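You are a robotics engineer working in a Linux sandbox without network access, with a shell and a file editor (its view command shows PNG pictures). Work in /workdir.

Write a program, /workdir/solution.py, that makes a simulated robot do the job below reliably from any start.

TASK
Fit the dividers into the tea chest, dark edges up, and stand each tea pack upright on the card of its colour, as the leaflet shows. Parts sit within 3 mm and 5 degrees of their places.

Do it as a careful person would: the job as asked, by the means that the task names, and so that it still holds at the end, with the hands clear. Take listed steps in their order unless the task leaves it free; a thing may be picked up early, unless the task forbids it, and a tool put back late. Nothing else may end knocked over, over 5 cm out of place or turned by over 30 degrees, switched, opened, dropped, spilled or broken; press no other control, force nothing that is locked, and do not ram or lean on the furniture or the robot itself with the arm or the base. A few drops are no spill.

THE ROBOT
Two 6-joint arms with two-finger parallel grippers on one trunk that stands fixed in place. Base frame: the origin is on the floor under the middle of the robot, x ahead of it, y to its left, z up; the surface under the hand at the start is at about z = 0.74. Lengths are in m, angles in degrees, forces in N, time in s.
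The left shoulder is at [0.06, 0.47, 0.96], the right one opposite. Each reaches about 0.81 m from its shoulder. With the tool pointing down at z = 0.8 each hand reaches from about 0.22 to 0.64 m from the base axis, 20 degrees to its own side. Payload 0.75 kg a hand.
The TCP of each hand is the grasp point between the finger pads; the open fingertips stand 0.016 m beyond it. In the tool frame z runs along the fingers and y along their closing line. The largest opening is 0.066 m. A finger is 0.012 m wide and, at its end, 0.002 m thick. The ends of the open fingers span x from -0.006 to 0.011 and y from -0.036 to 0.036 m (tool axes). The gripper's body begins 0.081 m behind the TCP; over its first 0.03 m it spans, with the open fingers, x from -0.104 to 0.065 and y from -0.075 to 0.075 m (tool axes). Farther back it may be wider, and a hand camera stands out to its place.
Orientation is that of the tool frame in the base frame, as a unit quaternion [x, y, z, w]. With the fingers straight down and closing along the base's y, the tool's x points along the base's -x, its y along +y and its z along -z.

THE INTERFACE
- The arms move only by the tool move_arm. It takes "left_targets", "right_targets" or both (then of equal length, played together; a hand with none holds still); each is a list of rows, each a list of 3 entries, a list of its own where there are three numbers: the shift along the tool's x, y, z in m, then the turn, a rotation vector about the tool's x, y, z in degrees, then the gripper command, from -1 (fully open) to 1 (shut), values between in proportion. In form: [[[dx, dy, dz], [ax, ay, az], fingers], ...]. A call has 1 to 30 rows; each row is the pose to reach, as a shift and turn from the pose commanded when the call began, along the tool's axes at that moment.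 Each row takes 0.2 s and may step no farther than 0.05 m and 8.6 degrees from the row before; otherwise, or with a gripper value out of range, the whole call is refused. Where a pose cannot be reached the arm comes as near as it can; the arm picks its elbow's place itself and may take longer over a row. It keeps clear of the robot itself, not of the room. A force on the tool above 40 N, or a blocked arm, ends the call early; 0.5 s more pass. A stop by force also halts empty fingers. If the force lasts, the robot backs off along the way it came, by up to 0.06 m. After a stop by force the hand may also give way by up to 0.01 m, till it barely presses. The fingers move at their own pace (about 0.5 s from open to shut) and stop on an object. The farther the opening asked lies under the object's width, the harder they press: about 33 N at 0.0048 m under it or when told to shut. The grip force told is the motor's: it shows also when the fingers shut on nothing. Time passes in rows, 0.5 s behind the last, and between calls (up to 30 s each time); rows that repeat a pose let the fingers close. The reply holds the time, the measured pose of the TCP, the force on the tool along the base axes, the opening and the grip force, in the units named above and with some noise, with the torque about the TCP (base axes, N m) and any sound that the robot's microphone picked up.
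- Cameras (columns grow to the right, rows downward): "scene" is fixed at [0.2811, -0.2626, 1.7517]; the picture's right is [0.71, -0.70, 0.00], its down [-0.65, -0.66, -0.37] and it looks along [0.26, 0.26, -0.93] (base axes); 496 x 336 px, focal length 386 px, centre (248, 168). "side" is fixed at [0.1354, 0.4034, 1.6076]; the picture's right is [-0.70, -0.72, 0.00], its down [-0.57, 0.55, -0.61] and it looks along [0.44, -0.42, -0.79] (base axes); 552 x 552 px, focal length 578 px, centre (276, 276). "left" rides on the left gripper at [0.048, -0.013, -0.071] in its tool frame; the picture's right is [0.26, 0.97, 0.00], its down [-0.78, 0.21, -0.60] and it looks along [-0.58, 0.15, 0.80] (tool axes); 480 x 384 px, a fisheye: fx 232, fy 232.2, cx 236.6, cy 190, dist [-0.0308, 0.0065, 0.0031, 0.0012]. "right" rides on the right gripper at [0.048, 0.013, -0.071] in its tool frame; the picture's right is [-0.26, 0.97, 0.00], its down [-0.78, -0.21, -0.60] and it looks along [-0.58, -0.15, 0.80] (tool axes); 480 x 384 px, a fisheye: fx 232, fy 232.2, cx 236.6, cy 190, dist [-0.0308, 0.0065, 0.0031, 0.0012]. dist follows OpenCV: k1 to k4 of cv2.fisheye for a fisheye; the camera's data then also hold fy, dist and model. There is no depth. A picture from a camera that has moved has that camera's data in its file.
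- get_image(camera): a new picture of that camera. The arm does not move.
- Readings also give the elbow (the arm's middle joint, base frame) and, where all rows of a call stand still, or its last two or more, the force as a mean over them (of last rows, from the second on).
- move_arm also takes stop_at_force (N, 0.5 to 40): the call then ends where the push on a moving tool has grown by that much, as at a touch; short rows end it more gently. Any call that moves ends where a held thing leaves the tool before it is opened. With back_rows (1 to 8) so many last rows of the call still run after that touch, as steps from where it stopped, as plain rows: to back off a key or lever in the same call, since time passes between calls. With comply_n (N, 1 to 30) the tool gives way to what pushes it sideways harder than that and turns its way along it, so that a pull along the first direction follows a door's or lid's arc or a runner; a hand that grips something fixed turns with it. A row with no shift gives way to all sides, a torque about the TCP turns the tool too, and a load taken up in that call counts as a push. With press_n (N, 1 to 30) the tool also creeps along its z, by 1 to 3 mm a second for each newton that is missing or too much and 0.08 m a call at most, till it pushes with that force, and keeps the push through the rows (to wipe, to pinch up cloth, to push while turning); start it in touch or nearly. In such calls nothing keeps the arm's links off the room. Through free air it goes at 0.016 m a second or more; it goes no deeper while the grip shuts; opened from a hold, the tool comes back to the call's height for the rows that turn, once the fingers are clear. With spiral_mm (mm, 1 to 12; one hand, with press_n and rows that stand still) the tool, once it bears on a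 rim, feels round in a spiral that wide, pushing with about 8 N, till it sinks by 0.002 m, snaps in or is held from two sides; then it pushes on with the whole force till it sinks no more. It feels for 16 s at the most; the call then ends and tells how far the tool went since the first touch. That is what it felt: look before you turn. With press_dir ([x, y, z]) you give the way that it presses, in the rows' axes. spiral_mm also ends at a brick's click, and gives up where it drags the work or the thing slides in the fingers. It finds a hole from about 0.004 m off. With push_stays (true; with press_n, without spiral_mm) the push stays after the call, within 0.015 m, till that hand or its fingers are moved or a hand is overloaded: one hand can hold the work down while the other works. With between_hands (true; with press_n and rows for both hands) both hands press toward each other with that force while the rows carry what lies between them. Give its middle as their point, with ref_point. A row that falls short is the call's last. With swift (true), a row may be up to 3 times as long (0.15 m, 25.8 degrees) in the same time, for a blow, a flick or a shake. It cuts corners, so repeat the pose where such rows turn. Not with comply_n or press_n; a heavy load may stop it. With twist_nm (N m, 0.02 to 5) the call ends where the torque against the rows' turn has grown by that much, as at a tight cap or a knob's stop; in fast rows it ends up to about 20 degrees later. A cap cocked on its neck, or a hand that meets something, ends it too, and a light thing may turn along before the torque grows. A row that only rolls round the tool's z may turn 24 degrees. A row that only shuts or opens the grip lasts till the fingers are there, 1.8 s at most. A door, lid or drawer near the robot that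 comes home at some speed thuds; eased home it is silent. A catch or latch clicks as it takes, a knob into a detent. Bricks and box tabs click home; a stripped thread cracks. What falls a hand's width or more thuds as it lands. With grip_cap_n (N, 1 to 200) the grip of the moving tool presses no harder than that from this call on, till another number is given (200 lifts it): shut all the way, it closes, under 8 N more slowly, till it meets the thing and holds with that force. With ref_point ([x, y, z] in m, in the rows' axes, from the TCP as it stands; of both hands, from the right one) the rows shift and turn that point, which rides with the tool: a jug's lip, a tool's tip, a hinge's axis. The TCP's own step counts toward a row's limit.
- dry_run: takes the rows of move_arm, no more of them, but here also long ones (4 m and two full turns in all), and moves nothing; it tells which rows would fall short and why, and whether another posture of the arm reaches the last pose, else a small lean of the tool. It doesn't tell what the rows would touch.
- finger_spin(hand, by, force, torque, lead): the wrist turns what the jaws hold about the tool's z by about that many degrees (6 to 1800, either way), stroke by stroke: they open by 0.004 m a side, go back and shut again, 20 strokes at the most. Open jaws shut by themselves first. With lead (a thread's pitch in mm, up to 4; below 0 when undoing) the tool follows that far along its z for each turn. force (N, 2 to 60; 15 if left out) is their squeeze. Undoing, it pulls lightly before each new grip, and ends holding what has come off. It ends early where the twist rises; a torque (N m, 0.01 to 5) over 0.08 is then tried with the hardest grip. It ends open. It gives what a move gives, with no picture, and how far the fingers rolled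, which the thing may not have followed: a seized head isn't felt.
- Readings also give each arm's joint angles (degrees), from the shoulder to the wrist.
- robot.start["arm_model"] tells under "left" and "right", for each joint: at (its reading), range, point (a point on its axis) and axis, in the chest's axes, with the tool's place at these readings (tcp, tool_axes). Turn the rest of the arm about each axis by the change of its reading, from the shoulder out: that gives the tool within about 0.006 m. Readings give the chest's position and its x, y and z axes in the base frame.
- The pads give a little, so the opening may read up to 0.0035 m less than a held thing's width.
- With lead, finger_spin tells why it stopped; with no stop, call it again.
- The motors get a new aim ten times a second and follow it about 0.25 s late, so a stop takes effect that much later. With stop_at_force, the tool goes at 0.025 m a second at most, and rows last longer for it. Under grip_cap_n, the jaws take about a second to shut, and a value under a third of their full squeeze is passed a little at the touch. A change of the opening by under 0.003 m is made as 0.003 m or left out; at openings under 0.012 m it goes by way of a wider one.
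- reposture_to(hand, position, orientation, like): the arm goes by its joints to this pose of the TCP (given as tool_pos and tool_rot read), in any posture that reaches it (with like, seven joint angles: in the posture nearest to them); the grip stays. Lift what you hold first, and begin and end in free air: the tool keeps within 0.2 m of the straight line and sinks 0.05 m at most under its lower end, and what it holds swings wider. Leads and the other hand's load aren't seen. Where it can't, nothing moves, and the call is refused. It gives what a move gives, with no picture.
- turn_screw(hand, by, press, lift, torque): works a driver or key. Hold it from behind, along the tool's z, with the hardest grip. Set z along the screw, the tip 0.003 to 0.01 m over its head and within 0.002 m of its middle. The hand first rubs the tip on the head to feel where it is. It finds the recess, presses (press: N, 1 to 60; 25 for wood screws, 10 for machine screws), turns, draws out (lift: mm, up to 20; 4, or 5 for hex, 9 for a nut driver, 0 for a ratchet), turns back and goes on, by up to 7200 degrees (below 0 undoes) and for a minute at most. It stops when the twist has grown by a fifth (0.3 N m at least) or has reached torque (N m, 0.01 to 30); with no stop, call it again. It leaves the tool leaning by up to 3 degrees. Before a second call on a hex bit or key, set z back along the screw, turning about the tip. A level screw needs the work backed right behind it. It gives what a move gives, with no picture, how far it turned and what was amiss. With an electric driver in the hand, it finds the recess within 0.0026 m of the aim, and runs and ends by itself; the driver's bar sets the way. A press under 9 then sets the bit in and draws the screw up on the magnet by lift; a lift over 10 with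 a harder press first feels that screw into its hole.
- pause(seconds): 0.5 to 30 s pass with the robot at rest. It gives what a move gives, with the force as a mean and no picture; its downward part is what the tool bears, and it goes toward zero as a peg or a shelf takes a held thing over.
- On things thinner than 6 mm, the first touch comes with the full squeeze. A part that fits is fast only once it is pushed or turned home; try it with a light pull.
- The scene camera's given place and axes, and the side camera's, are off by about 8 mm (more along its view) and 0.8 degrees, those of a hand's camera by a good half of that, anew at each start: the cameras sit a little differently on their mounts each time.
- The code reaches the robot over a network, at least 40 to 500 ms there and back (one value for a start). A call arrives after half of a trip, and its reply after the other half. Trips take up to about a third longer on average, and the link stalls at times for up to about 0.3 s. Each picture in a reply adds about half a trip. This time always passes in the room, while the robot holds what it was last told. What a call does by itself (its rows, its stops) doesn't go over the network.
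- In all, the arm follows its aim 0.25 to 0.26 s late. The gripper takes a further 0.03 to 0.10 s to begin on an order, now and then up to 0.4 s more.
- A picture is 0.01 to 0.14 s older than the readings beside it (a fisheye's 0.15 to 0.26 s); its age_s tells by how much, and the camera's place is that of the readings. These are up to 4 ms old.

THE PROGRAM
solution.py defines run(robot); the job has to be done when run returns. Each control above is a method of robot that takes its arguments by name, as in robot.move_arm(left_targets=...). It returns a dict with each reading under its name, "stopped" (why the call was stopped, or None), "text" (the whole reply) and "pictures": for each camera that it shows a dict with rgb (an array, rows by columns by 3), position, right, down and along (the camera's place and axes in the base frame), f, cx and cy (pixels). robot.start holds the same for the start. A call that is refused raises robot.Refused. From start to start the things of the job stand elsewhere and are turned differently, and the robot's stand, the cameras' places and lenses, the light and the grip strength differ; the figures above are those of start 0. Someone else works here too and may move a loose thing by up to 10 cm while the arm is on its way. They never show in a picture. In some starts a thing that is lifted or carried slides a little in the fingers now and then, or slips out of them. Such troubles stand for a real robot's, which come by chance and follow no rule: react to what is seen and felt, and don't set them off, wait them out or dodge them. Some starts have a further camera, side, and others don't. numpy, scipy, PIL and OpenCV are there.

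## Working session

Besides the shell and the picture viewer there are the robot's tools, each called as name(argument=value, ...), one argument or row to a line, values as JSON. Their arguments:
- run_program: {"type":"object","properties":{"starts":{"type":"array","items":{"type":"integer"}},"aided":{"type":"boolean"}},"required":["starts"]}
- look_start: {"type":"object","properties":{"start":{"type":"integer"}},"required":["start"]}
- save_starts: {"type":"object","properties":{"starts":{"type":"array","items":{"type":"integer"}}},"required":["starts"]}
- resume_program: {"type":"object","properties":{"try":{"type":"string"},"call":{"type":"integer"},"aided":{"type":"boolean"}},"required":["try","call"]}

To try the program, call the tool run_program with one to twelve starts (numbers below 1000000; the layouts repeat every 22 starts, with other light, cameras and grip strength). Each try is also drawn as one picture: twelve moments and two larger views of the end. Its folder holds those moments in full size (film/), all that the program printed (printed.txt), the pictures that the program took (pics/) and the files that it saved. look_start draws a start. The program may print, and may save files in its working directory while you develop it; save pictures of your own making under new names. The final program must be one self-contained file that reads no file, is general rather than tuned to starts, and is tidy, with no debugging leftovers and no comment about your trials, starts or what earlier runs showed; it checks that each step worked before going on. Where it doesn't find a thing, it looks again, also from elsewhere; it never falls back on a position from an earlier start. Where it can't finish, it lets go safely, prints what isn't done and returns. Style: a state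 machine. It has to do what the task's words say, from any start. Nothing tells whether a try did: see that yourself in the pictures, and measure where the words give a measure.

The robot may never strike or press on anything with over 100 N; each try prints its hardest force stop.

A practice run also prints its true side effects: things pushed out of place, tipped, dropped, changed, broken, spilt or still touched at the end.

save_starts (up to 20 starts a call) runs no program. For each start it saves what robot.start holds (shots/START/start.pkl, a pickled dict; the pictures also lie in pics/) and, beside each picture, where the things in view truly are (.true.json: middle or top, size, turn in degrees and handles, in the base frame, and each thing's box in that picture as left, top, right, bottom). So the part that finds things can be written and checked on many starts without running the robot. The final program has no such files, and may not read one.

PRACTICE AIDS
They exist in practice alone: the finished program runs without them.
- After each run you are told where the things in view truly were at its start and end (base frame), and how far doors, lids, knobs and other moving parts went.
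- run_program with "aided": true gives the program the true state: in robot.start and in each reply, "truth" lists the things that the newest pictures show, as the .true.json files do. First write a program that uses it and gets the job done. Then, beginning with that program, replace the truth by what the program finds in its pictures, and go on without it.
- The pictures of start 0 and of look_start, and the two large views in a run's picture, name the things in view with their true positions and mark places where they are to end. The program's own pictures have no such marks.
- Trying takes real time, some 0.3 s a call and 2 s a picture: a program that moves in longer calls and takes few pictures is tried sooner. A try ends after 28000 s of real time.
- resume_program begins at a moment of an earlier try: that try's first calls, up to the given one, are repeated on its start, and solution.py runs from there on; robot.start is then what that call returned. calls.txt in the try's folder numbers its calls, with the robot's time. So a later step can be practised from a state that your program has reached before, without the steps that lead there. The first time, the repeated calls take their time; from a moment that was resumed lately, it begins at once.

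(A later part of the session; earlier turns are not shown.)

View /workdir/v/m0.png

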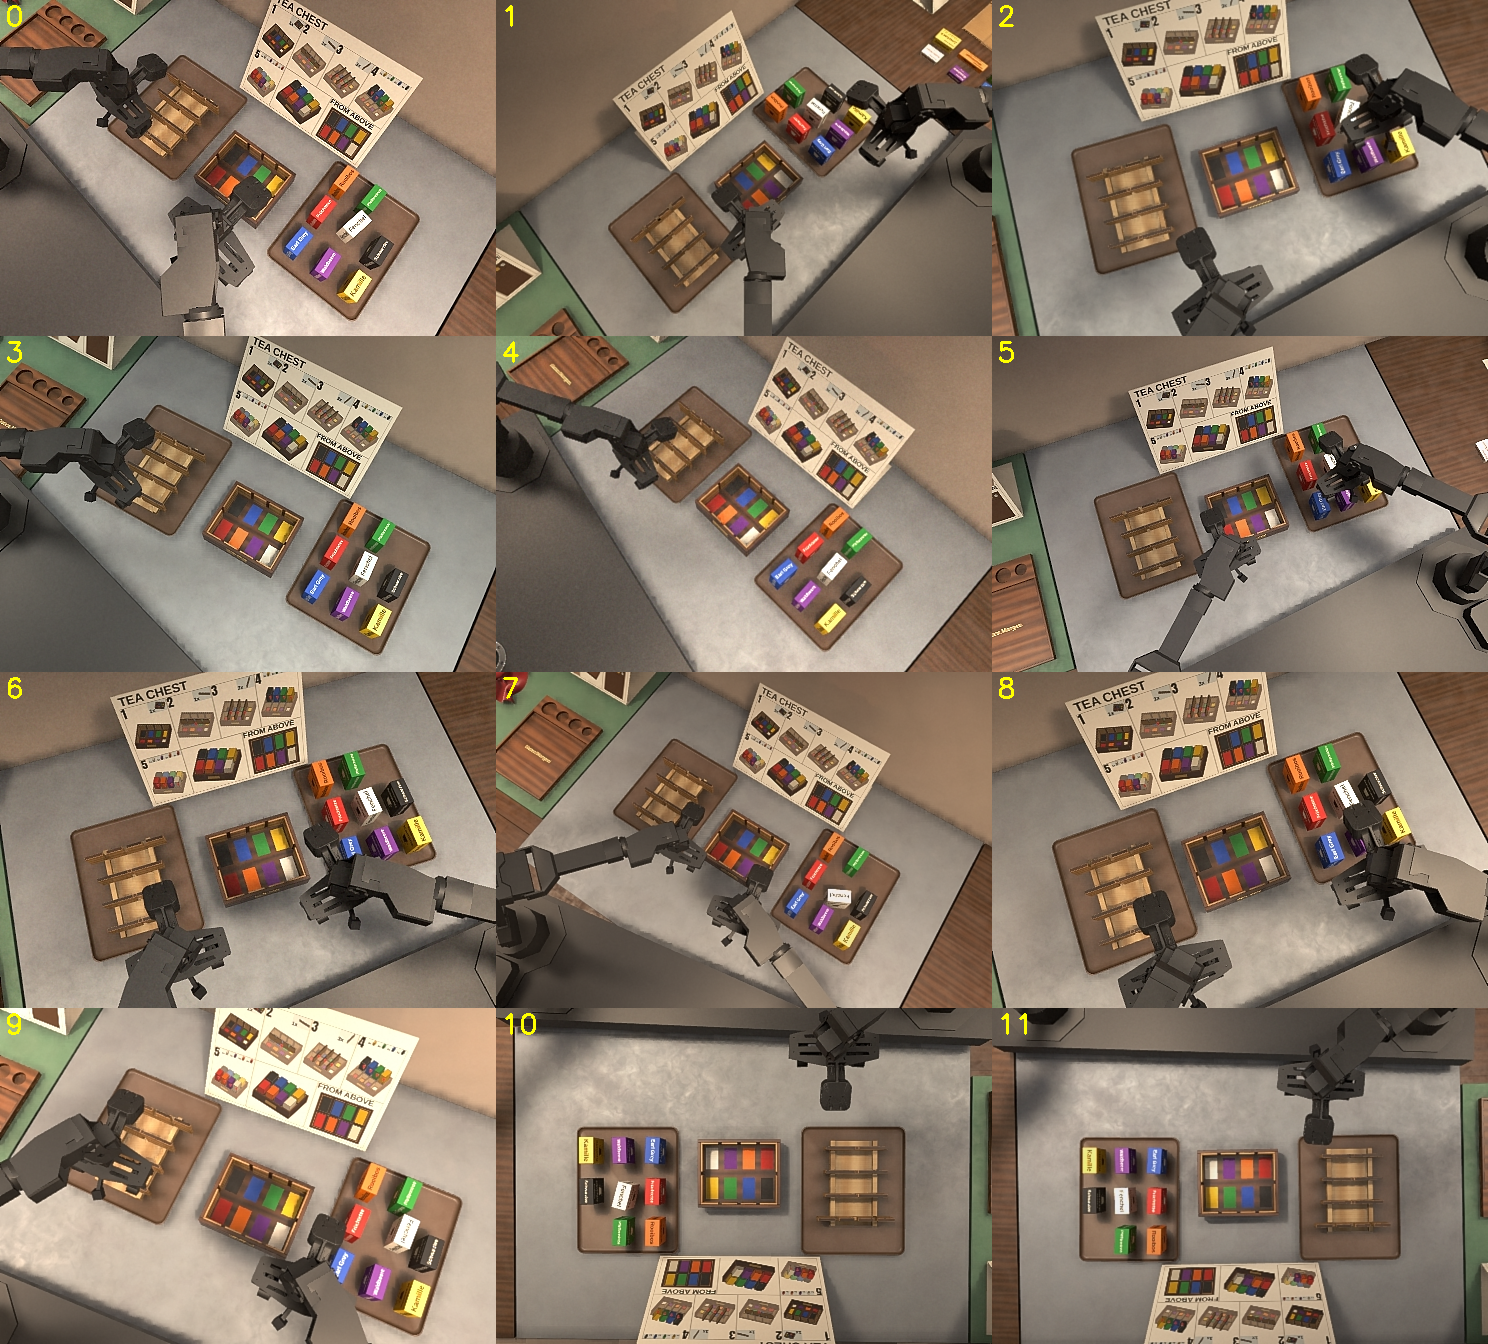

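View /workdir/v/m1.png

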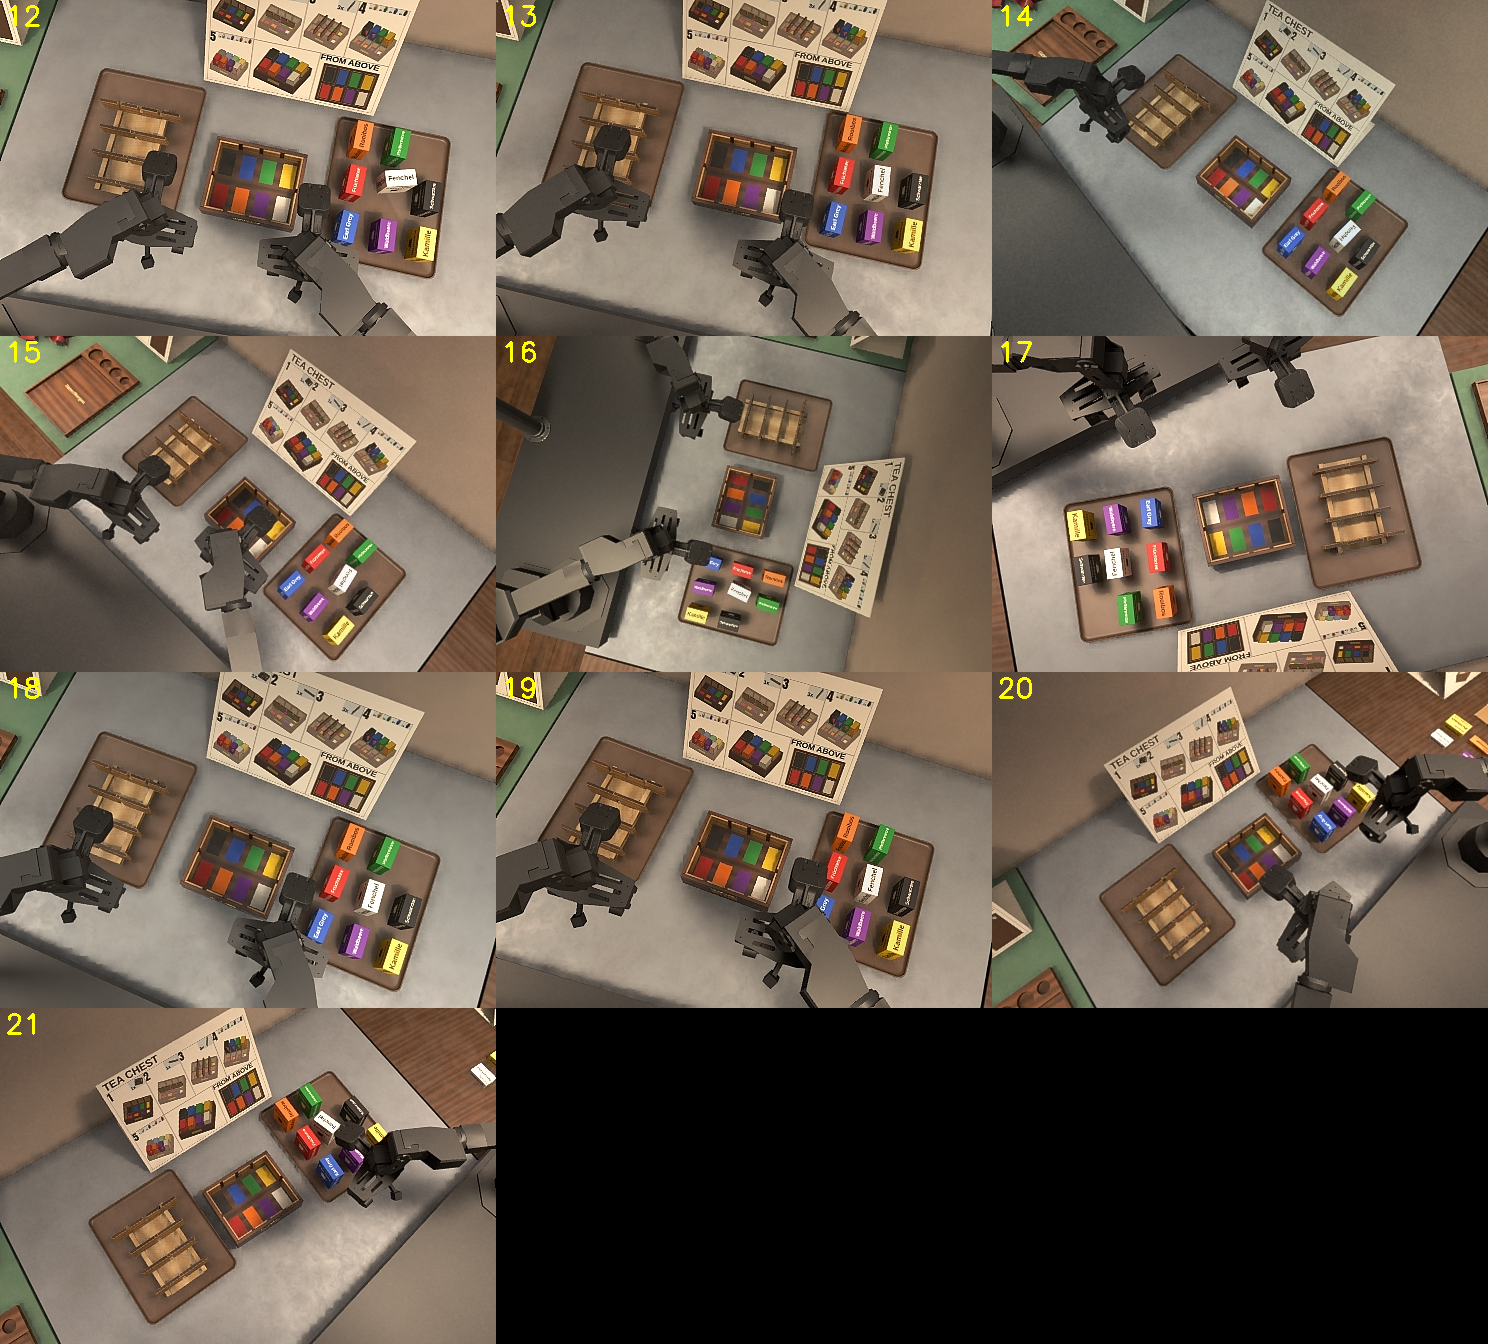

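```bash
cd /workdir; cat > truth.py <<'E'
import json,glob,numpy as np
def load(s):
    T={}
    for f in glob.glob(f'shots/{s}/pics/*.true.json'):
        for t in json.load(open(f))['things']: T[(t['name'],tuple(t['centre']))]=t
    return [t for k,t in sorted(T.items())]
E
python3 -c "
from truth import *
for s in range(22):
    T=load(s)
    print('==',s)
    print('  ','; '.join(f\"{t['name'].replace(' tea pack','').replace('divider','d')} {t['centre'][0]:.3f},{t['centre'][1]:.3f},{t['yaw']:.0f}\"+(f\" tilt{t['tilt']}\" if t['tilt'] else '') for t in T))
print(load(1))
"
```

```text
== 0
   black 0.608,-0.383,-82; blue 0.486,-0.233,-86; d holder 0.502,0.269,-82; d tray 0.522,0.271,-82; green 0.699,-0.289,-86; long d 0.591,0.281,-82; orange 0.688,-0.207,-84; purple 0.497,-0.315,-81; red 0.587,-0.220,-85; short d 0.413,0.256,-82; short d 0.472,0.265,-82; short d 0.531,0.273,-82; tea chest 0.516,-0.015,-83; white 0.618,-0.302,-94; yellow 0.507,-0.396,-83
== 1
   black 0.536,-0.372,-91; blue 0.439,-0.205,-95; d holder 0.538,0.300,-92; d tray 0.558,0.299,-92; green 0.640,-0.294,-95; long d 0.628,0.297,-92; orange 0.643,-0.212,-93; purple 0.437,-0.287,-90; red 0.541,-0.208,-94; short d 0.448,0.303,-92; short d 0.508,0.301,-92; short d 0.568,0.299,-92; tea chest 0.503,0.006,-92; tea tray 0.539,-0.290,-92; white 0.539,-0.290,-89; yellow 0.434,-0.369,-92
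== 2
   black 0.478,-0.457,-98; blue 0.404,-0.278,-102; d holder 0.558,0.210,-101; green 0.592,-0.392,-102; long d 0.647,0.193,-101; orange 0.605,-0.311,-100; purple 0.390,-0.359,-97; red 0.504,-0.295,-101; short d 0.470,0.227,-101; short d 0.529,0.216,-101; short d 0.588,0.204,-101; tea chest 0.494,-0.077,-99; tea tray 0.491,-0.376,-99; white 0.503,-0.365,45; yellow 0.377,-0.440,-99
== 3
   black 0.645,-0.385,-76; blue 0.510,-0.248,-80; cocoa drink box 0.402,-0.869,15; d holder 0.463,0.282,-76; d tray 0.482,0.287,-76; green 0.727,-0.282,-80; long d 0.550,0.304,-76; orange 0.708,-0.202,-78; purple 0.528,-0.328,-75; raisin box 0.524,-0.841,11; red 0.609,-0.225,-79; short d 0.375,0.260,-76; short d 0.433,0.275,-76; short d 0.492,0.289,-76; white 0.627,-0.305,-74; yellow 0.546,-0.408,-77
== 4
   black 0.628,-0.374,-80; blue 0.501,-0.229,-84; cocoa drink box 0.357,-0.844,11; d holder 0.492,0.276,-78; d tray 0.511,0.280,-78; green 0.715,-0.277,-84; long d 0.580,0.294,-78; orange 0.702,-0.196,-82; purple 0.514,-0.310,-79; red 0.601,-0.213,-83; short d 0.403,0.258,-78; short d 0.462,0.270,-78; short d 0.521,0.282,-78; tea chest 0.522,-0.010,-81; white 0.615,-0.293,-78; yellow 0.528,-0.391,-81
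== 5
   black 0.507,-0.425,-95; blue 0.423,-0.251,-99; d holder 0.559,0.245,-96; d tray 0.578,0.243,-96; green 0.617,-0.354,-99; long d 0.648,0.236,-96; orange 0.626,-0.273,-97; purple 0.414,-0.333,-94; red 0.525,-0.262,-98; short d 0.469,0.255,-96; short d 0.529,0.248,-96; short d 0.588,0.242,-96; tea chest 0.502,-0.045,-96; tea tray 0.516,-0.343,-96; white 0.516,-0.343,-93; yellow 0.406,-0.414,-96
== 6
   black 0.517,-0.423,-94; blue 0.430,-0.251,-98; d holder 0.557,0.248,-95; d tray 0.577,0.246,-95; green 0.626,-0.351,-98; long d 0.647,0.240,-95; orange 0.633,-0.269,-96; purple 0.423,-0.333,-93; red 0.532,-0.260,-97; short d 0.467,0.256,-95; short d 0.527,0.250,-95; short d 0.587,0.245,-95; tea chest 0.506,-0.044,-95; tea tray 0.525,-0.342,-95; white 0.525,-0.342,-92; yellow 0.416,-0.414,-95
== 7
   black 0.507,-0.354,-99; blue 0.436,-0.174,-103; d holder 0.607,0.311,-100; d tray 0.627,0.308,-100; green 0.622,-0.291,-103; long d 0.696,0.295,-100; orange 0.637,-0.210,-101; purple 0.422,-0.255,-98; red 0.537,-0.192,-102; short d 0.518,0.327,-100; short d 0.578,0.317,-100; short d 0.637,0.306,-100; tea chest 0.530,0.025,-100; white 0.496,-0.276,18; yellow 0.407,-0.335,-100
== 8
   black 0.525,-0.371,-91; blue 0.428,-0.204,-95; d holder 0.523,0.276,-93; d tray 0.543,0.275,-93; green 0.630,-0.293,-95; long d 0.613,0.272,-93; orange 0.632,-0.211,-93; purple 0.426,-0.286,-90; red 0.530,-0.207,-94; short d 0.433,0.280,-93; short d 0.493,0.278,-93; short d 0.553,0.275,-93; tea chest 0.493,0.007,-92; tea tray 0.528,-0.289,-92; white 0.528,-0.289,-89; yellow 0.423,-0.368,-92
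== 9
   black 0.536,-0.364,-92; blue 0.442,-0.195,-96; d holder 0.545,0.328,-94; d tray 0.565,0.326,-94; green 0.642,-0.287,-96; long d 0.635,0.322,-94; orange 0.646,-0.205,-94; purple 0.438,-0.277,-91; red 0.544,-0.200,-95; short d 0.455,0.333,-94; short d 0.515,0.329,-94; short d 0.575,0.326,-94; tea chest 0.509,0.015,-93; tea tray 0.540,-0.282,-93; white 0.559,-0.303,85; yellow 0.434,-0.359,-93
== 10
   black 0.593,-0.363,-86; blue 0.483,-0.204,-90; cheese pack 0.509,-0.785,4; cocoa drink box 0.269,-0.797,5; green 0.691,-0.276,-90; long d 0.630,0.312,-87; orange 0.687,-0.194,-88; purple 0.487,-0.286,-85; raisin box 0.394,-0.791,1; red 0.585,-0.199,-89; short d 0.450,0.303,-87; short d 0.510,0.306,-87; short d 0.570,0.309,-87; tea chest 0.530,0.012,-87; white 0.600,-0.274,-102; yellow 0.491,-0.368,-87
== 11
   black 0.560,-0.344,-87; blue 0.453,-0.183,-91; cheese pack 0.483,-0.767,4; cocoa drink box 0.243,-0.780,5; green 0.659,-0.259,-91; long d 0.602,0.330,-87; orange 0.657,-0.177,-89; purple 0.455,-0.265,-86; raisin box 0.368,-0.773,1; red 0.555,-0.180,-90; short d 0.422,0.321,-87; short d 0.482,0.324,-87; short d 0.542,0.327,-87; tea chest 0.502,0.030,-87; white 0.557,-0.262,-85; yellow 0.458,-0.347,-88
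== 12
   black 0.523,-0.404,-92; blue 0.429,-0.235,-96; d holder 0.538,0.268,-93; d tray 0.558,0.267,-93; green 0.629,-0.327,-96; long d 0.628,0.264,-93; orange 0.633,-0.245,-94; purple 0.425,-0.317,-91; red 0.531,-0.240,-95; short d 0.448,0.273,-93; short d 0.508,0.270,-93; short d 0.568,0.267,-93; tea chest 0.497,-0.025,-93; tea tray 0.527,-0.322,-93; white 0.551,-0.334,-167; yellow 0.421,-0.399,-93
== 13
   black 0.574,-0.383,-89; blue 0.472,-0.219,-93; d holder 0.549,0.326,-90; d tray 0.569,0.326,-90; green 0.676,-0.301,-93; long d 0.639,0.325,-90; orange 0.676,-0.219,-91; purple 0.472,-0.301,-88; red 0.574,-0.219,-92; short d 0.459,0.326,-90; short d 0.519,0.326,-90; short d 0.579,0.326,-90; tea chest 0.529,-0.006,-90; tea tray 0.574,-0.301,-90; white 0.574,-0.301,-87; yellow 0.472,-0.383,-90
== 14
   black 0.645,-0.454,-80; blue 0.520,-0.307,-84; cocoa drink box 0.367,-0.919,11; d holder 0.518,0.244,-81; d tray 0.538,0.247,-81; green 0.734,-0.357,-84; long d 0.607,0.258,-81; orange 0.722,-0.276,-82; purple 0.532,-0.388,-79; raisin box 0.491,-0.900,7; red 0.621,-0.292,-83; short d 0.429,0.230,-81; short d 0.489,0.239,-81; short d 0.548,0.249,-81; white 0.639,-0.388,93; yellow 0.545,-0.469,-81
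== 15
   black 0.530,-0.398,-92; blue 0.437,-0.229,-96; green 0.636,-0.322,-96; long d 0.630,0.308,-91; orange 0.640,-0.240,-94; purple 0.432,-0.311,-91; red 0.539,-0.235,-95; short d 0.450,0.310,-91; short d 0.510,0.309,-91; short d 0.570,0.308,-91; tea chest 0.505,-0.019,-93; tea tray 0.534,-0.316,-93; white 0.541,-0.325,96; yellow 0.428,-0.393,-93
== 16
   black 0.539,-0.444,-90; blue 0.438,-0.279,-94; d holder 0.525,0.228,-91; d tray 0.545,0.228,-91; green 0.642,-0.363,-94; long d 0.615,0.227,-91; orange 0.642,-0.281,-92; purple 0.438,-0.361,-89; red 0.540,-0.280,-93; short d 0.435,0.229,-91; short d 0.495,0.228,-91; short d 0.555,0.228,-91; tea chest 0.497,-0.067,-91; tea tray 0.540,-0.362,-91; white 0.548,-0.346,-102; yellow 0.437,-0.443,-91
== 17
   black 0.460,-0.368,-107; blue 0.413,-0.181,-111; d holder 0.612,0.256,-106; green 0.582,-0.322,-111; long d 0.698,0.231,-106; orange 0.607,-0.244,-109; purple 0.388,-0.259,-106; red 0.510,-0.212,-110; short d 0.525,0.281,-106; short d 0.583,0.264,-106; short d 0.641,0.248,-106; tea chest 0.527,0.003,-105; tea tray 0.485,-0.290,-108; white 0.479,-0.301,71; yellow 0.363,-0.337,-108
== 18
   black 0.552,-0.451,-89; blue 0.449,-0.288,-93; d holder 0.519,0.246,-89; d tray 0.539,0.246,-89; green 0.654,-0.369,-93; long d 0.609,0.248,-89; orange 0.653,-0.287,-91; purple 0.450,-0.370,-88; red 0.551,-0.287,-92; short d 0.429,0.243,-89; short d 0.489,0.245,-89; short d 0.549,0.247,-89; tea chest 0.505,-0.074,-90; tea tray 0.552,-0.369,-90; white 0.552,-0.369,-87; yellow 0.450,-0.452,-90
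== 19
   black 0.537,-0.412,-94; blue 0.450,-0.240,-98; d holder 0.571,0.295,-97; d tray 0.591,0.293,-97; green 0.646,-0.339,-98; long d 0.660,0.284,-97; orange 0.653,-0.257,-96; purple 0.443,-0.321,-93; red 0.551,-0.248,-97; short d 0.481,0.306,-97; short d 0.541,0.299,-97; short d 0.600,0.291,-97; tea chest 0.524,-0.032,-95; tea tray 0.544,-0.330,-95; white 0.544,-0.330,-92; yellow 0.436,-0.403,-95
== 20
   black 0.515,-0.410,-95; blue 0.432,-0.236,-99; green 0.626,-0.340,-99; long d 0.654,0.265,-94; orange 0.635,-0.259,-97; purple 0.423,-0.317,-94; red 0.533,-0.247,-98; short d 0.474,0.279,-94; short d 0.534,0.274,-94; short d 0.594,0.270,-94; tea chest 0.513,-0.031,-96; tea tray 0.524,-0.329,-96; white 0.524,-0.329,-93; yellow 0.414,-0.399,-96
== 21
   black 0.510,-0.360,-99; blue 0.439,-0.180,-103; breakfast tray 0.618,0.786,-100; green 0.625,-0.298,-103; long d 0.688,0.260,-99; orange 0.639,-0.217,-101; purple 0.424,-0.261,-98; red 0.539,-0.199,-102; short d 0.510,0.288,-99; short d 0.570,0.279,-99; short d 0.629,0.269,-99; tea chest 0.533,0.019,-100; tea tray 0.524,-0.279,-100; white 0.536,-0.267,-85; yellow 0.409,-0.342,-100
[{'name': 'black tea pack', 'centre': [0.536, -0.372, 0.785], 'size': [0.035, 0.065, 0.082], 'yaw': -91.0, 'tilt': 0, 'foot_top_z': [0.744, 0.826], 'box': [-19, 123, -8, 142]}, {'name': 'blue tea pack', 'centre': [0.439, -0.205, 0.785], 'size': [0.035, 0.065, 0.082], 'yaw': -95.0, 'tilt': 0, 'foot_top_z': [0.744, 0.826], 'box': [-19, 66, 42, 142]}, {'name': 'divider holder', 'centre': [0.538, 0.3, 0.753], 'size': [0.12, 0.22, 0.018], 'yaw': -92.0, 'tilt': 0, 'foot_top_z': [0.744, 0.762], 'box': [248, 122, 362, 238]}, {'name': 'divider tray', 'centre': [0.558, 0.299, 0.746], 'size': [0.27, 0.335, 0.012], 'yaw': -92.0, 'tilt': 0, 'foot_top_z':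 [0.74, 0.752], 'box': [201, 87, 395, 266]}, {'name': 'green tea pack', 'centre': [0.64, -0.294, 0.785], 'size': [0.035, 0.065, 0.082], 'yaw': -95.0, 'tilt': 0, 'foot_top_z': [0.744, 0.826]}, {'name': 'long divider', 'centre': [0.628, 0.297, 0.773], 'size': [0.191, 0.008, 0.046], 'yaw': -92.0, 'tilt': 0, 'foot_top_z': [0.75, 0.796], 'box': [229, 219, 316, 257]}, {'name': 'orange tea pack', 'centre': [0.643, -0.212, 0.785], 'size': [0.035, 0.065, 0.082], 'yaw': -93.0, 'tilt': 0, 'foot_top_z': [0.744, 0.826]}, {'name': 'purple tea pack', 'centre': [0.437, -0.287, 0.785], 'size': [0.035, 0.065, 0.082], 'yaw': -90.0, 'tilt': 0, 'foot_top_z': [0.744, 0.826], 'box': [-16, 74, 4, 126]}, {'name': 'red tea pack', 'centre': [0.541, -0.208, 0.785], 'size': [0.035, 0.065, 0.082], 'yaw': -94.0, 'tilt': 0, 'foot_top_z': [0.744, 0.826], 'box': [-7, 127, 43, 174]}, {'name': 'short divider', 'centre': [0.448, 0.303, 0.773], 'size': [0.155, 0.008, 0.046], 'yaw': -92.0, 'tilt': 0, 'foot_top_z': [0.75, 0.796], 'box': [274, 132, 375, 181]}, {'name': 'short divider', 'centre': [0.508, 0.301, 0.773], 'size': [0.155, 0.008, 0.046], 'yaw': -92.0, 'tilt': 0, 'foot_top_z': [0.75, 0.796], 'box': [260, 168, 348, 201]}, {'name': 'short divider', 'centre': [0.568, 0.299, 0.773], 'size': [0.155, 0.008, 0.046], 'yaw': -92.0, 'tilt': 0, 'foot_top_z': [0.75, 0.796], 'box': [248, 198, 312, 233]}, {'name': 'tea chest', 'centre': [0.503, 0.006, 0.77], 'size': [0.208, 0.172, 0.06], 'yaw': -92.0, 'tilt': 0, 'foot_top_z': [0.74, 0.8], 'box': [32, 58, 199, 221]}, {'name': 'tea tray', 'centre': [0.539, -0.29, 0.746], 'size': [0.27, 0.335, 0.012], 'yaw': -92.0, 'tilt': 0, 'foot_top_z': [0.74, 0.752], 'box': [-21, 23, 82, 176]}, {'name': 'white tea pack', 'centre': [0.539, -0.29, 0.785], 'size': [0.035, 0.065, 0.082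], 'yaw': -89.0, 'tilt': 0, 'foot_top_z': [0.744, 0.826], 'box': [-21, 128, 12, 172]}, {'name': 'yellow tea pack', 'centre': [0.434, -0.369, 0.785], 'size': [0.035, 0.065, 0.082], 'yaw': -92.0, 'tilt': 0, 'foot_top_z': [0.744, 0.826]}]
```

look_start(
  start=10,
)

```text
time: 0.0
left_tool_pos: [0.3053, 0.1799, 1.0806]
left_tool_rot: [0.002, 1.0, 0.008, -0.007]
left_ft_force: [0.5, 0.8, -0.1]
left_ft_torque: [0.02, -0.03, -0.02]
left_width: 0.066
left_grip_force: 0.2
left_joint angles: [49.8, 5.0, 0.0, 79.9, 0.0, 96.3, 49.6]
left_elbow: [0.1151, 0.4051, 1.2539]
right_tool_pos: [0.3383, -0.7021, 1.0061]
right_tool_rot: [0.001, 1.0, 0.009, -0.01]
right_ft_force: [0.7, -0.2, 0.5]
right_ft_torque: [0.0, 0.02, 0.03]
right_width: 0.066
right_grip_force: 0.0
right_joint angles: [-39.8, 2.4, 0.0, 97.5, 0.0, 81.7, -39.8]
right_elbow: [0.1149, -0.516, 1.2568]
chest position: [-0.0001, -0.0001, 0.9598]
chest axes: [[1.0, 0.0, 0.0], [0.0, 1.0, 0.0], [0.0, 0.0, 1.0]]
pictures: runs/003_start10/pics/000_scene.png, runs/003_start10/pics/000_right.png, runs/003_start10/pics/000_left.png, runs/003_start10/pics/000_side.png
```

View /workdir/runs/003_start10/pics/000_scene.png

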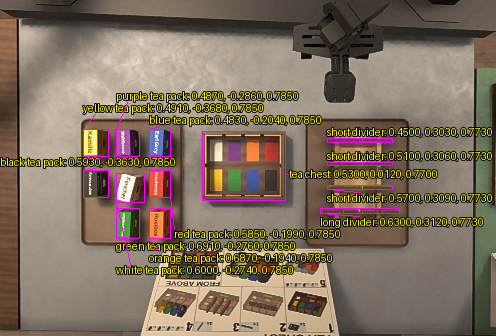

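```bash
cd /workdir; python3 -c "
import cv2,numpy as np
for k,(cam,rng) in enumerate([('side',range(0,6)),('left',range(0,9))]):
    ims=[]
    for s in rng:
        im=cv2.imread(f'shots/{s}/pics/000_{cam}.png'); 
        cv2.putText(im,str(s),(5,25),0,0.9,(0,255,255),2); ims.append(im)
    cv2.imwrite(f'v/m{k}.png',np.vstack([np.hstack(ims[i:i+3]) for i in range(0,len(ims),3)]))
"
```

```text
(no output)
```

View /workdir/v/m0.png

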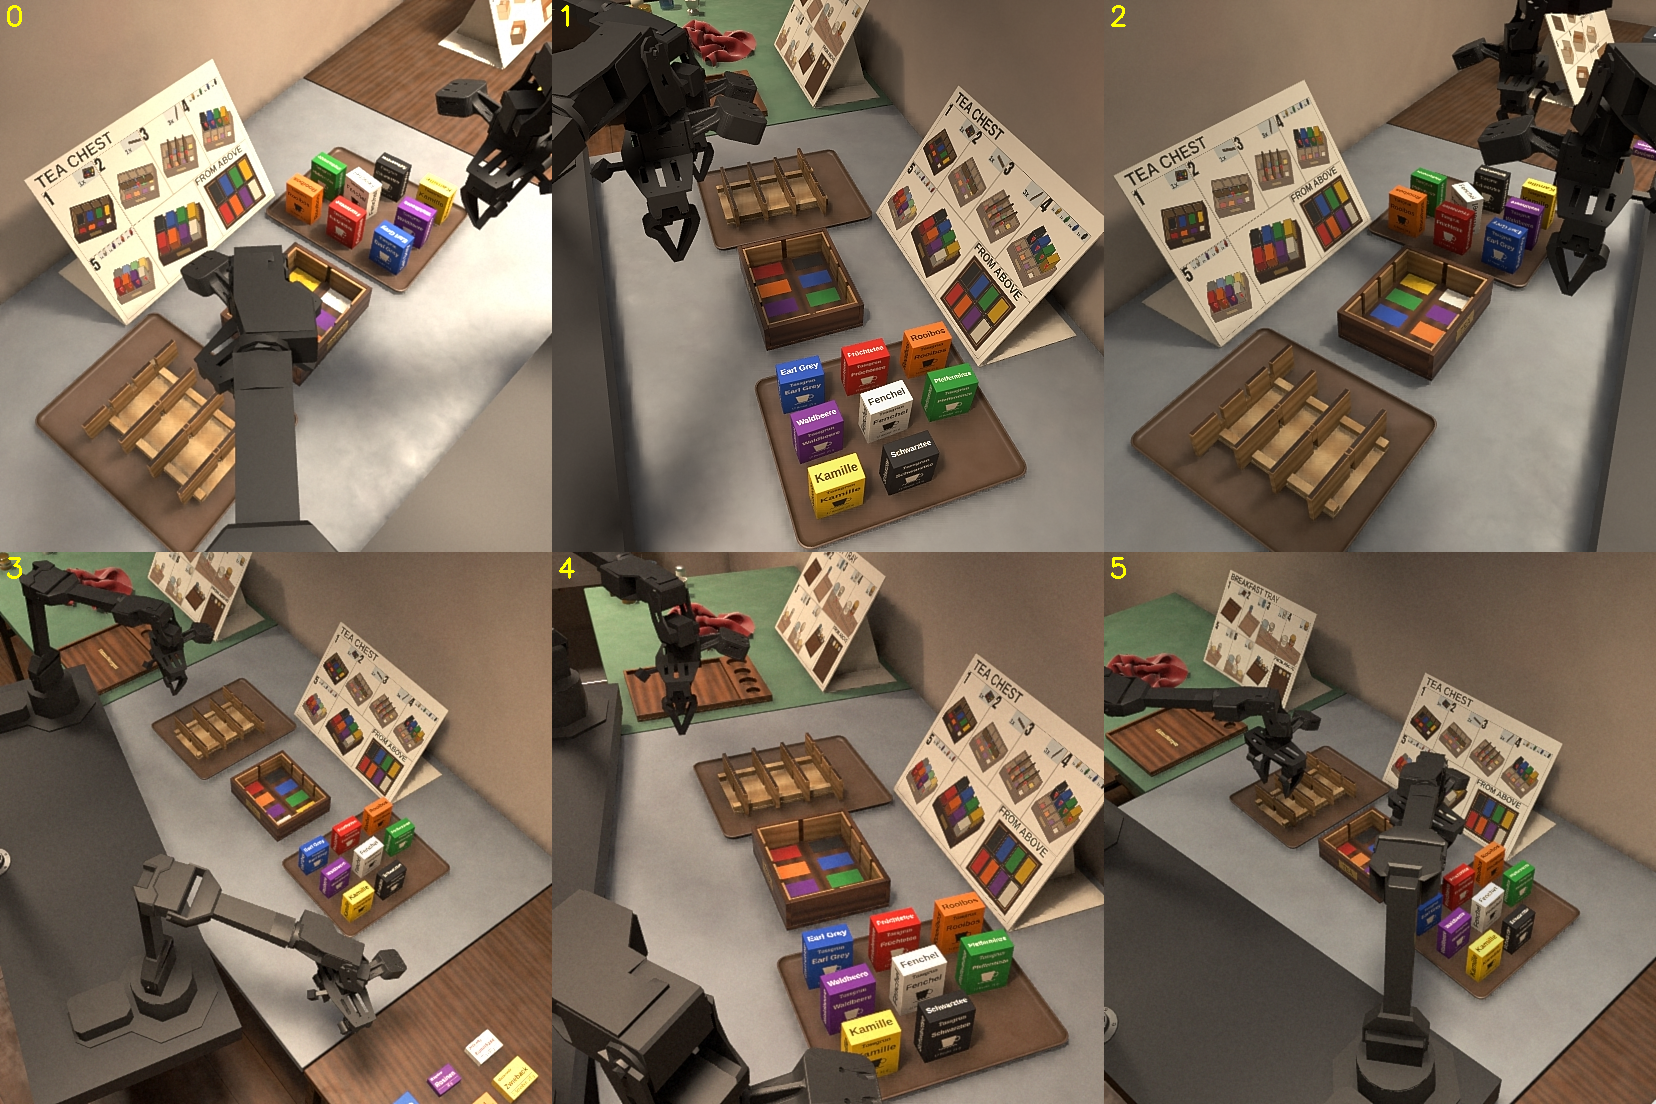

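View /workdir/v/m1.png

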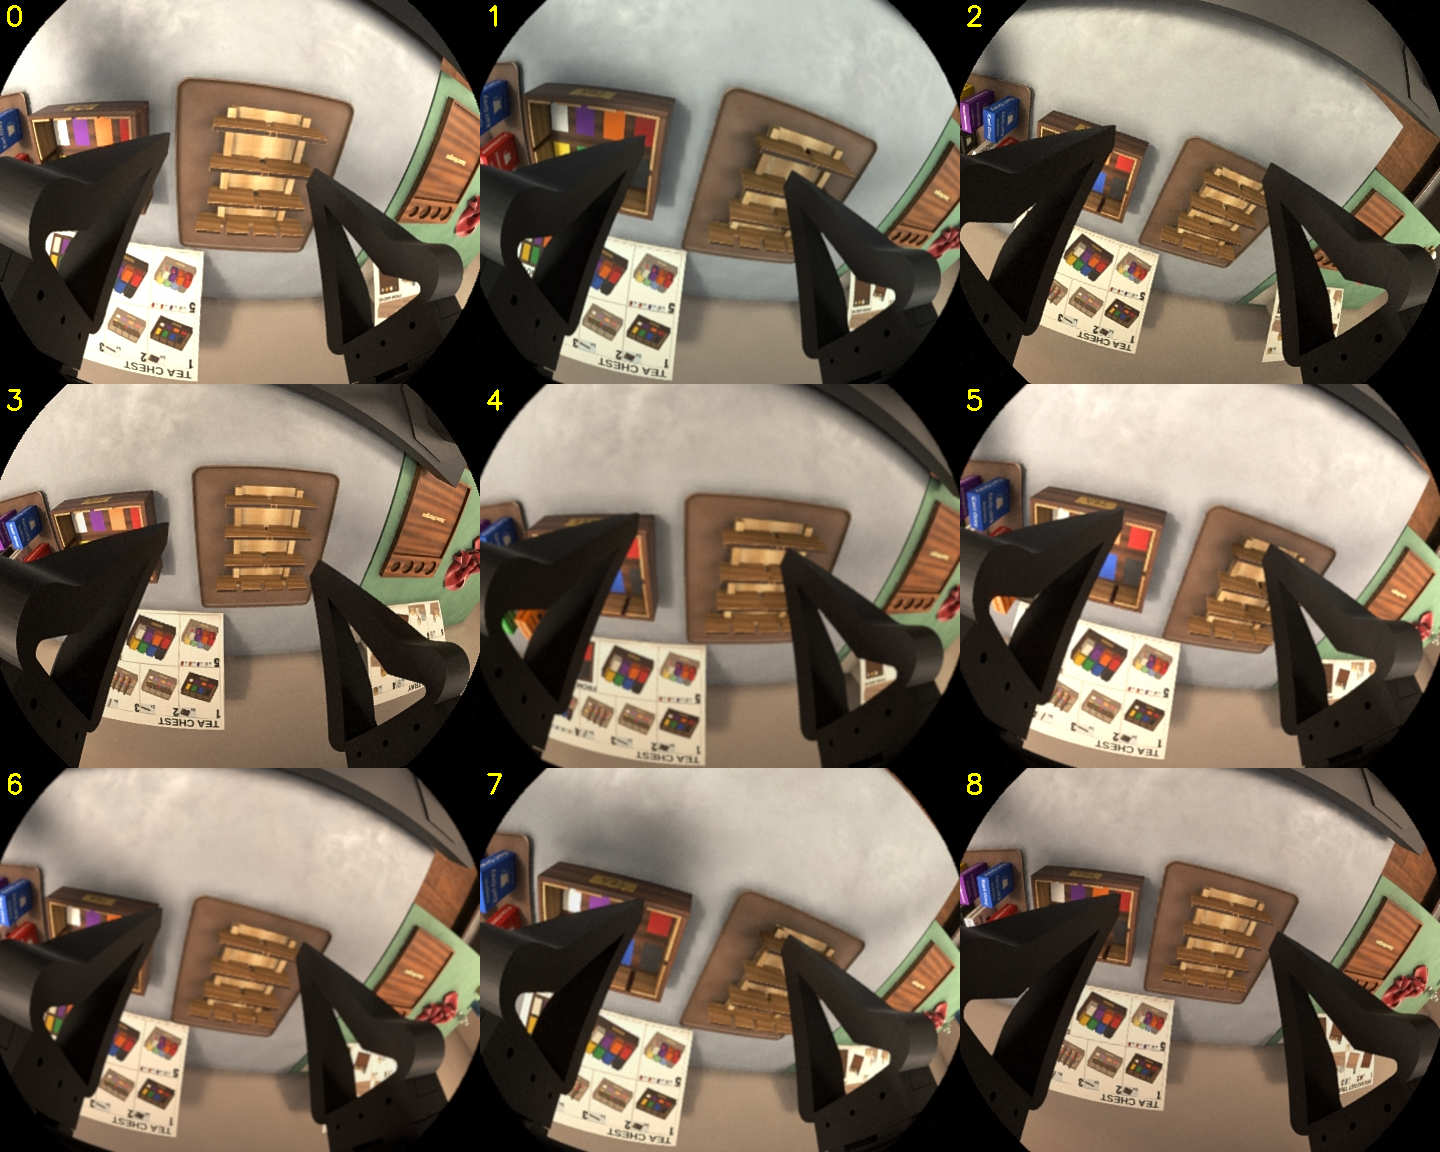

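```bash
cd /workdir; cat > solution.py <<'E'
import numpy as np, pickle, time
from scipy.spatial.transform import Rotation as Rot
DOWN=np.array([[-1,0,0],[0,1,0],[0,0,-1.]])
def Rz(a): return Rot.from_euler('z',a,degrees=True).as_matrix()
def Rx(a): return Rot.from_euler('x',a,degrees=True).as_matrix()
def Ry(a): return Rot.from_euler('y',a,degrees=True).as_matrix()
LOG=[]
class Arm:
    def __init__(s,robot,side):
        s.r=robot; s.side=side; st=robot.start
        s.p=np.array(st[side+'_tool_pos']); s.R=Rot.from_quat(st[side+'_tool_rot']).as_matrix(); s.g=-1
    def go(s,p,R=None,g=None,hold=2,step=0.035,tag='',**kw):
        R=s.R if R is None else R
        if g is not None: s.g=g
        d=s.R.T@(np.array(p)-s.p); rv=Rot.from_matrix(s.R.T@R).as_rotvec(degrees=True)
        n=int(max(1,np.ceil(np.linalg.norm(d)/step),np.ceil(np.linalg.norm(rv)/8)))
        rows=[[list(d*k/n),list(rv*k/n),s.g] for k in range(1,n+1)]; rows+=[rows[-1]]*hold
        rep=s.r.move_arm(**{s.side+'_targets':rows},**kw)
        s.p=np.array(p,float); s.R=R; s.rep=rep
        LOG.append(dict(kind='move',side=s.side,p=s.p,R=s.R,rep=rep,tag=tag))
        pm=np.array(rep[s.side+'_tool_pos']); Rm=Rot.from_quat(rep[s.side+'_tool_rot']).as_matrix()
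        print(tag,s.side,'t',rep['time'],'cmd',s.p.round(4),'err mm',((pm-s.p)*1000).round(1),'deg',Rot.from_matrix(Rm@s.R.T).as_rotvec(degrees=True).round(2),rep[s.side+'_ft_force'],rep['stopped'],list(rep.get('pictures',{})))
        return rep
    def look(s,tag='',cam=None):
        rep=s.r.get_image(camera=cam or s.side); LOG.append(dict(kind='img',side=s.side,p=s.p,R=s.R,rep=rep,tag=tag)); return rep
def run(robot):
    T={t['name']:t for t in robot.start['truth']}
    c=np.array(T['tea chest']['centre']); ya=T['tea chest']['yaw']+90
    L=Arm(robot,'left'); Rr=Arm(robot,'right')
    rep=Rr.go([0.33,-0.45,1.0],DOWN); print(rep['text']); print({k:v for k,v in rep.items() if k not in('pictures','text','truth')})
    top=np.array([c[0],c[1],0.8])
    for i,(dx,dy,z,a,ty,tx) in enumerate([(0.02,0,0.12,0,0,0),(0.0,0,0.07,0,0,0),(0,0,0.035,0,0,0),(0.04,0,0.06,0,25,0),(0.0,0.0,0.07,-90,0,0),(0.0,0,0.035,-90,0,0),(0,-0.04,0.04,-90,0,0),(-0.04,0.0,0.04,-45,0,0),(-0.11,0,0.03,0,0,0)]):
        L.go(top+Rz(ya)@np.array([dx,dy,z]),Rz(ya+a)@Ry(ty)@DOWN,tag=f'chest{i}')
        rep=L.look(f'chest{i}')
        if i==0: print(rep['text'])
    h=np.array(T['long divider']['centre']); yh=T['long divider']['yaw']+90
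    h[2]=0.796
    L.go(L.p+[0,0,0.06])
    for i,(dx,dy,z,a) in enumerate([(-0.09,0,0.1,0),(-0.09,0,0.04,0),(-0.03,0,0.04,0),(-0.24,0,0.03,0),(-0.09,0,0.08,90),(0,0,0.05,90),(-0.18,0,0.04,90),(-0.18,0,0.04,0),(-0.18,0,0.04,-90)]):
        L.go(h+Rz(yh)@np.array([dx,dy,z]),Rz(yh+a)@DOWN,tag=f'div{i}')
        L.look(f'div{i}')
    L.go([0.35,0.4,0.95],DOWN)
    w=np.array(T['white tea pack']['centre']); w[2]=0.826
    for i,(dx,dy,z,a) in enumerate([(0,0,0.15,0),(0,0,0.08,0),(0,0,0.035,0),(-0.1,0.08,0.035,0),(0,0.29,0.05,0)]):
        Rr.go(w+Rz(ya)@np.array([dx,dy,z]),Rz(ya+a)@DOWN,tag=f'pack{i}')
        Rr.look(f'pack{i}')
    p0=Rr.p.copy()
    for ax in range(3):
        for k in [1,2,3,4,5,6,7,8,7,6,5,4,3,2,1,0]:
            Rr.go(p0+np.eye(3)[ax]*k*0.001,tag=f'step{ax}_{k}',hold=1)
    pickle.dump(LOG,open('log.pkl','wb'))
E
```

```text
(no output)
```

run_program(
  starts=[1],
  aided=true,
)

```text
start 1: the program ran to its end; ended at 107 s after 97 calls; force stops 0; side effects: none; picture: runs/004_start1/film.png
truly, at the start (base frame, m): long divider middle [0.628, 0.297, 0.773], turned -92.0 degrees; short divider middle [0.448, 0.303, 0.773], turned -92.0 degrees; short divider middle [0.508, 0.301, 0.773], turned -92.0 degrees; short divider middle [0.568, 0.299, 0.773], turned -92.0 degrees; black tea pack middle [0.536, -0.372, 0.785], turned -91.0 degrees; blue tea pack middle [0.439, -0.205, 0.785], turned -95.0 degrees; green tea pack middle [0.64, -0.294, 0.785], turned -95.0 degrees; yellow tea pack middle [0.434, -0.369, 0.785], turned -92.0 degrees; red tea pack middle [0.541, -0.208, 0.785], turned -94.0 degrees; orange tea pack middle [0.643, -0.212, 0.785], turned -93.0 degrees; purple tea pack middle [0.437, -0.287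, 0.785], turned -90.0 degrees; white tea pack middle [0.539, -0.29, 0.785], turned -89.0 degrees; tea chest middle [0.503, 0.006, 0.77], turned -92.0 degrees; divider holder middle [0.538, 0.3, 0.753], turned -92.0 degrees; divider tray middle [0.558, 0.299, 0.746], turned -92.0 degrees; tea tray middle [0.539, -0.29, 0.746], turned -92.0 degrees
truly, at the end (base frame, m): long divider middle [0.628, 0.297, 0.773], turned -92.0 degrees; short divider middle [0.448, 0.303, 0.773], turned -92.0 degrees; short divider middle [0.508, 0.301, 0.773], turned -92.0 degrees; short divider middle [0.568, 0.299, 0.773], turned -92.0 degrees; black tea pack middle [0.536, -0.372, 0.785], turned -91.0 degrees; blue tea pack middle [0.439, -0.205, 0.785], turned -95.0 degrees; green tea pack middle [0.64, -0.294, 0.785], turned -95.0 degrees; yellow tea pack middle [0.434, -0.369, 0.785], turned -92.0 degrees; red tea pack middle [0.541, -0.208, 0.785], turned -94.0 degrees; orange tea pack middle [0.643, -0.212, 0.785], turned -93.0 degrees; purple tea pack middle [0.437, -0.287, 0.785], turned -90.0 degrees; white tea pack middle [0.539, -0.29, 0.785], turned -89.0 degrees; tea chest middle [0.503, 0.006, 0.77], turned -92.0 degrees; tea tray middle [0.539, -0.29, 0.746], turned -92.0 degrees; tea chest leaflet middle [0.826, -0.036, 0.873], turned -90.0 degrees; divider holder middle [0.538, 0.3, 0.753], turned -92.0 degrees
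7  1.16  0.05] [4.6, 4.4, -0.7] None []
step1_1 right t 90.3 cmd [5.491e-01 8.000e-04 8.760e-01] err mm [-50.1 -80.9 -19.9] deg [-0.67  1.16  0.05] [3.9, 3.9, -0.6] None []
step1_0 right t 91.3 cmd [ 5.491e-01 -2.000e-04  8.760e-01] err mm [-50.5 -80.1 -20.5] deg [-0.67  1.16  0.05] [3.9, 4.4, -0.5] None []
step2_1 right t 92.3 cmd [ 5.491e-01 -2.000e-04  8.770e-01] err mm [-50.2 -80.3 -20.9] deg [-0.67  1.16  0.05] [3.9, 2.6, -0.4] None []
step2_2 right t 93.3 cmd [ 5.491e-01 -2.000e-04  8.780e-01] err mm [-50.5 -80.6 -21.9] deg [-0.66  1.39  0.17] [2.9, 2.7, -1.4] None []
step2_3 right t 94.3 cmd [ 5.491e-01 -2.000e-04  8.790e-01] err mm [-50.8 -80.8 -19.9] deg [-0.78  1.27  0.17] [-0.6, -0.6, -1.2] None []
step2_4 right t 95.3 cmd [ 5.491e-01 -2.000e-04  8.800e-01] err mm [-50.9 -80.9 -20.9] deg [-0.78  1.27  0.17] [-0.2, 1.0, -0.5] None []
step2_5 right t 96.3 cmd [ 5.491e-01 -2.000e-04  8.810e-01] err mm [-51.2 -81.1 -21.5] deg [-0.89  1.39  0.17] [-0.4, 0.2, -1.6] None []
step2_6 right t 97.4 cmd [ 5.491e-01 -2.000e-04  8.820e-01] err mm [-51.2 -81.1 -22.5] deg [-0.89  1.39  0.17] [1.9, 1.3, 0.0] None []
step2_7 right t 98.4 cmd [ 5.491e-01 -2.000e-04  8.830e-01] err mm [-51.9 -81.4 -22.8] deg [-0.89  1.51  0.17] [0.4, 1.0, -1.3] None []
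step2_8 right t 99.4 cmd [ 5.491e-01 -2.000e-04  8.840e-01] err mm [-51.2 -80.7 -20.5] deg [-0.78  1.27  0.17] [-0.8, 0.0, -1.1] None []
step2_7 right t 100.4 cmd [ 5.491e-01 -2.000e-04  8.830e-01] err mm [-51.1 -80.5 -19.5] deg [-0.78  1.27  0.17] [2.6, 2.1, -1.6] None []
step2_6 right t 101.4 cmd [ 5.491e-01 -2.000e-04  8.820e-01] err mm [-50.7 -80.2 -18.5] deg [-0.67  1.27  0.05] [2.8, 3.1, -0.5] None []
step2_5 right t 102.4 cmd [ 5.491e-01 -2.000e-04  8.810e-01] err mm [-50.6 -80.6 -19.9] deg [-0.67  1.27  0.05] [4.6, 3.3, -0.6] None []
step2_4 right t 103.4 cmd [ 5.491e-01 -2.000e-04  8.800e-01] err mm [-50.6 -80.6 -19.4] deg [-0.67  1.27  0.05] [4.3, 3.8, -0.5] None []
step2_3 right t 104.4 cmd [ 5.491e-01 -2.000e-04  8.790e-01] err mm [-50.7 -80.5 -20. ] deg [-0.67  1.27  0.05] [4.1, 4.6, -1.7] None []
step2_2 right t 105.4 cmd [ 5.491e-01 -2.000e-04  8.780e-01] err mm [-50.8 -80.4 -17.1] deg [-0.55  1.16  0.05] [-1.3, -0.3, -0.6] None []
step2_1 right t 106.4 cmd [ 5.491e-01 -2.000e-04  8.770e-01] err mm [-50.8 -80.7 -19.3] deg [-0.67  1.27  0.05] [4.5, 3.7, -1.7] None []
step2_0 right t 107.4 cmd [ 5.491e-01 -2.000e-04  8.760e-01] err mm [-50.9 -80.8 -18.3] deg [-0.67  1.27  0.05] [-1.2, 0.5, -0.9] None []
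```

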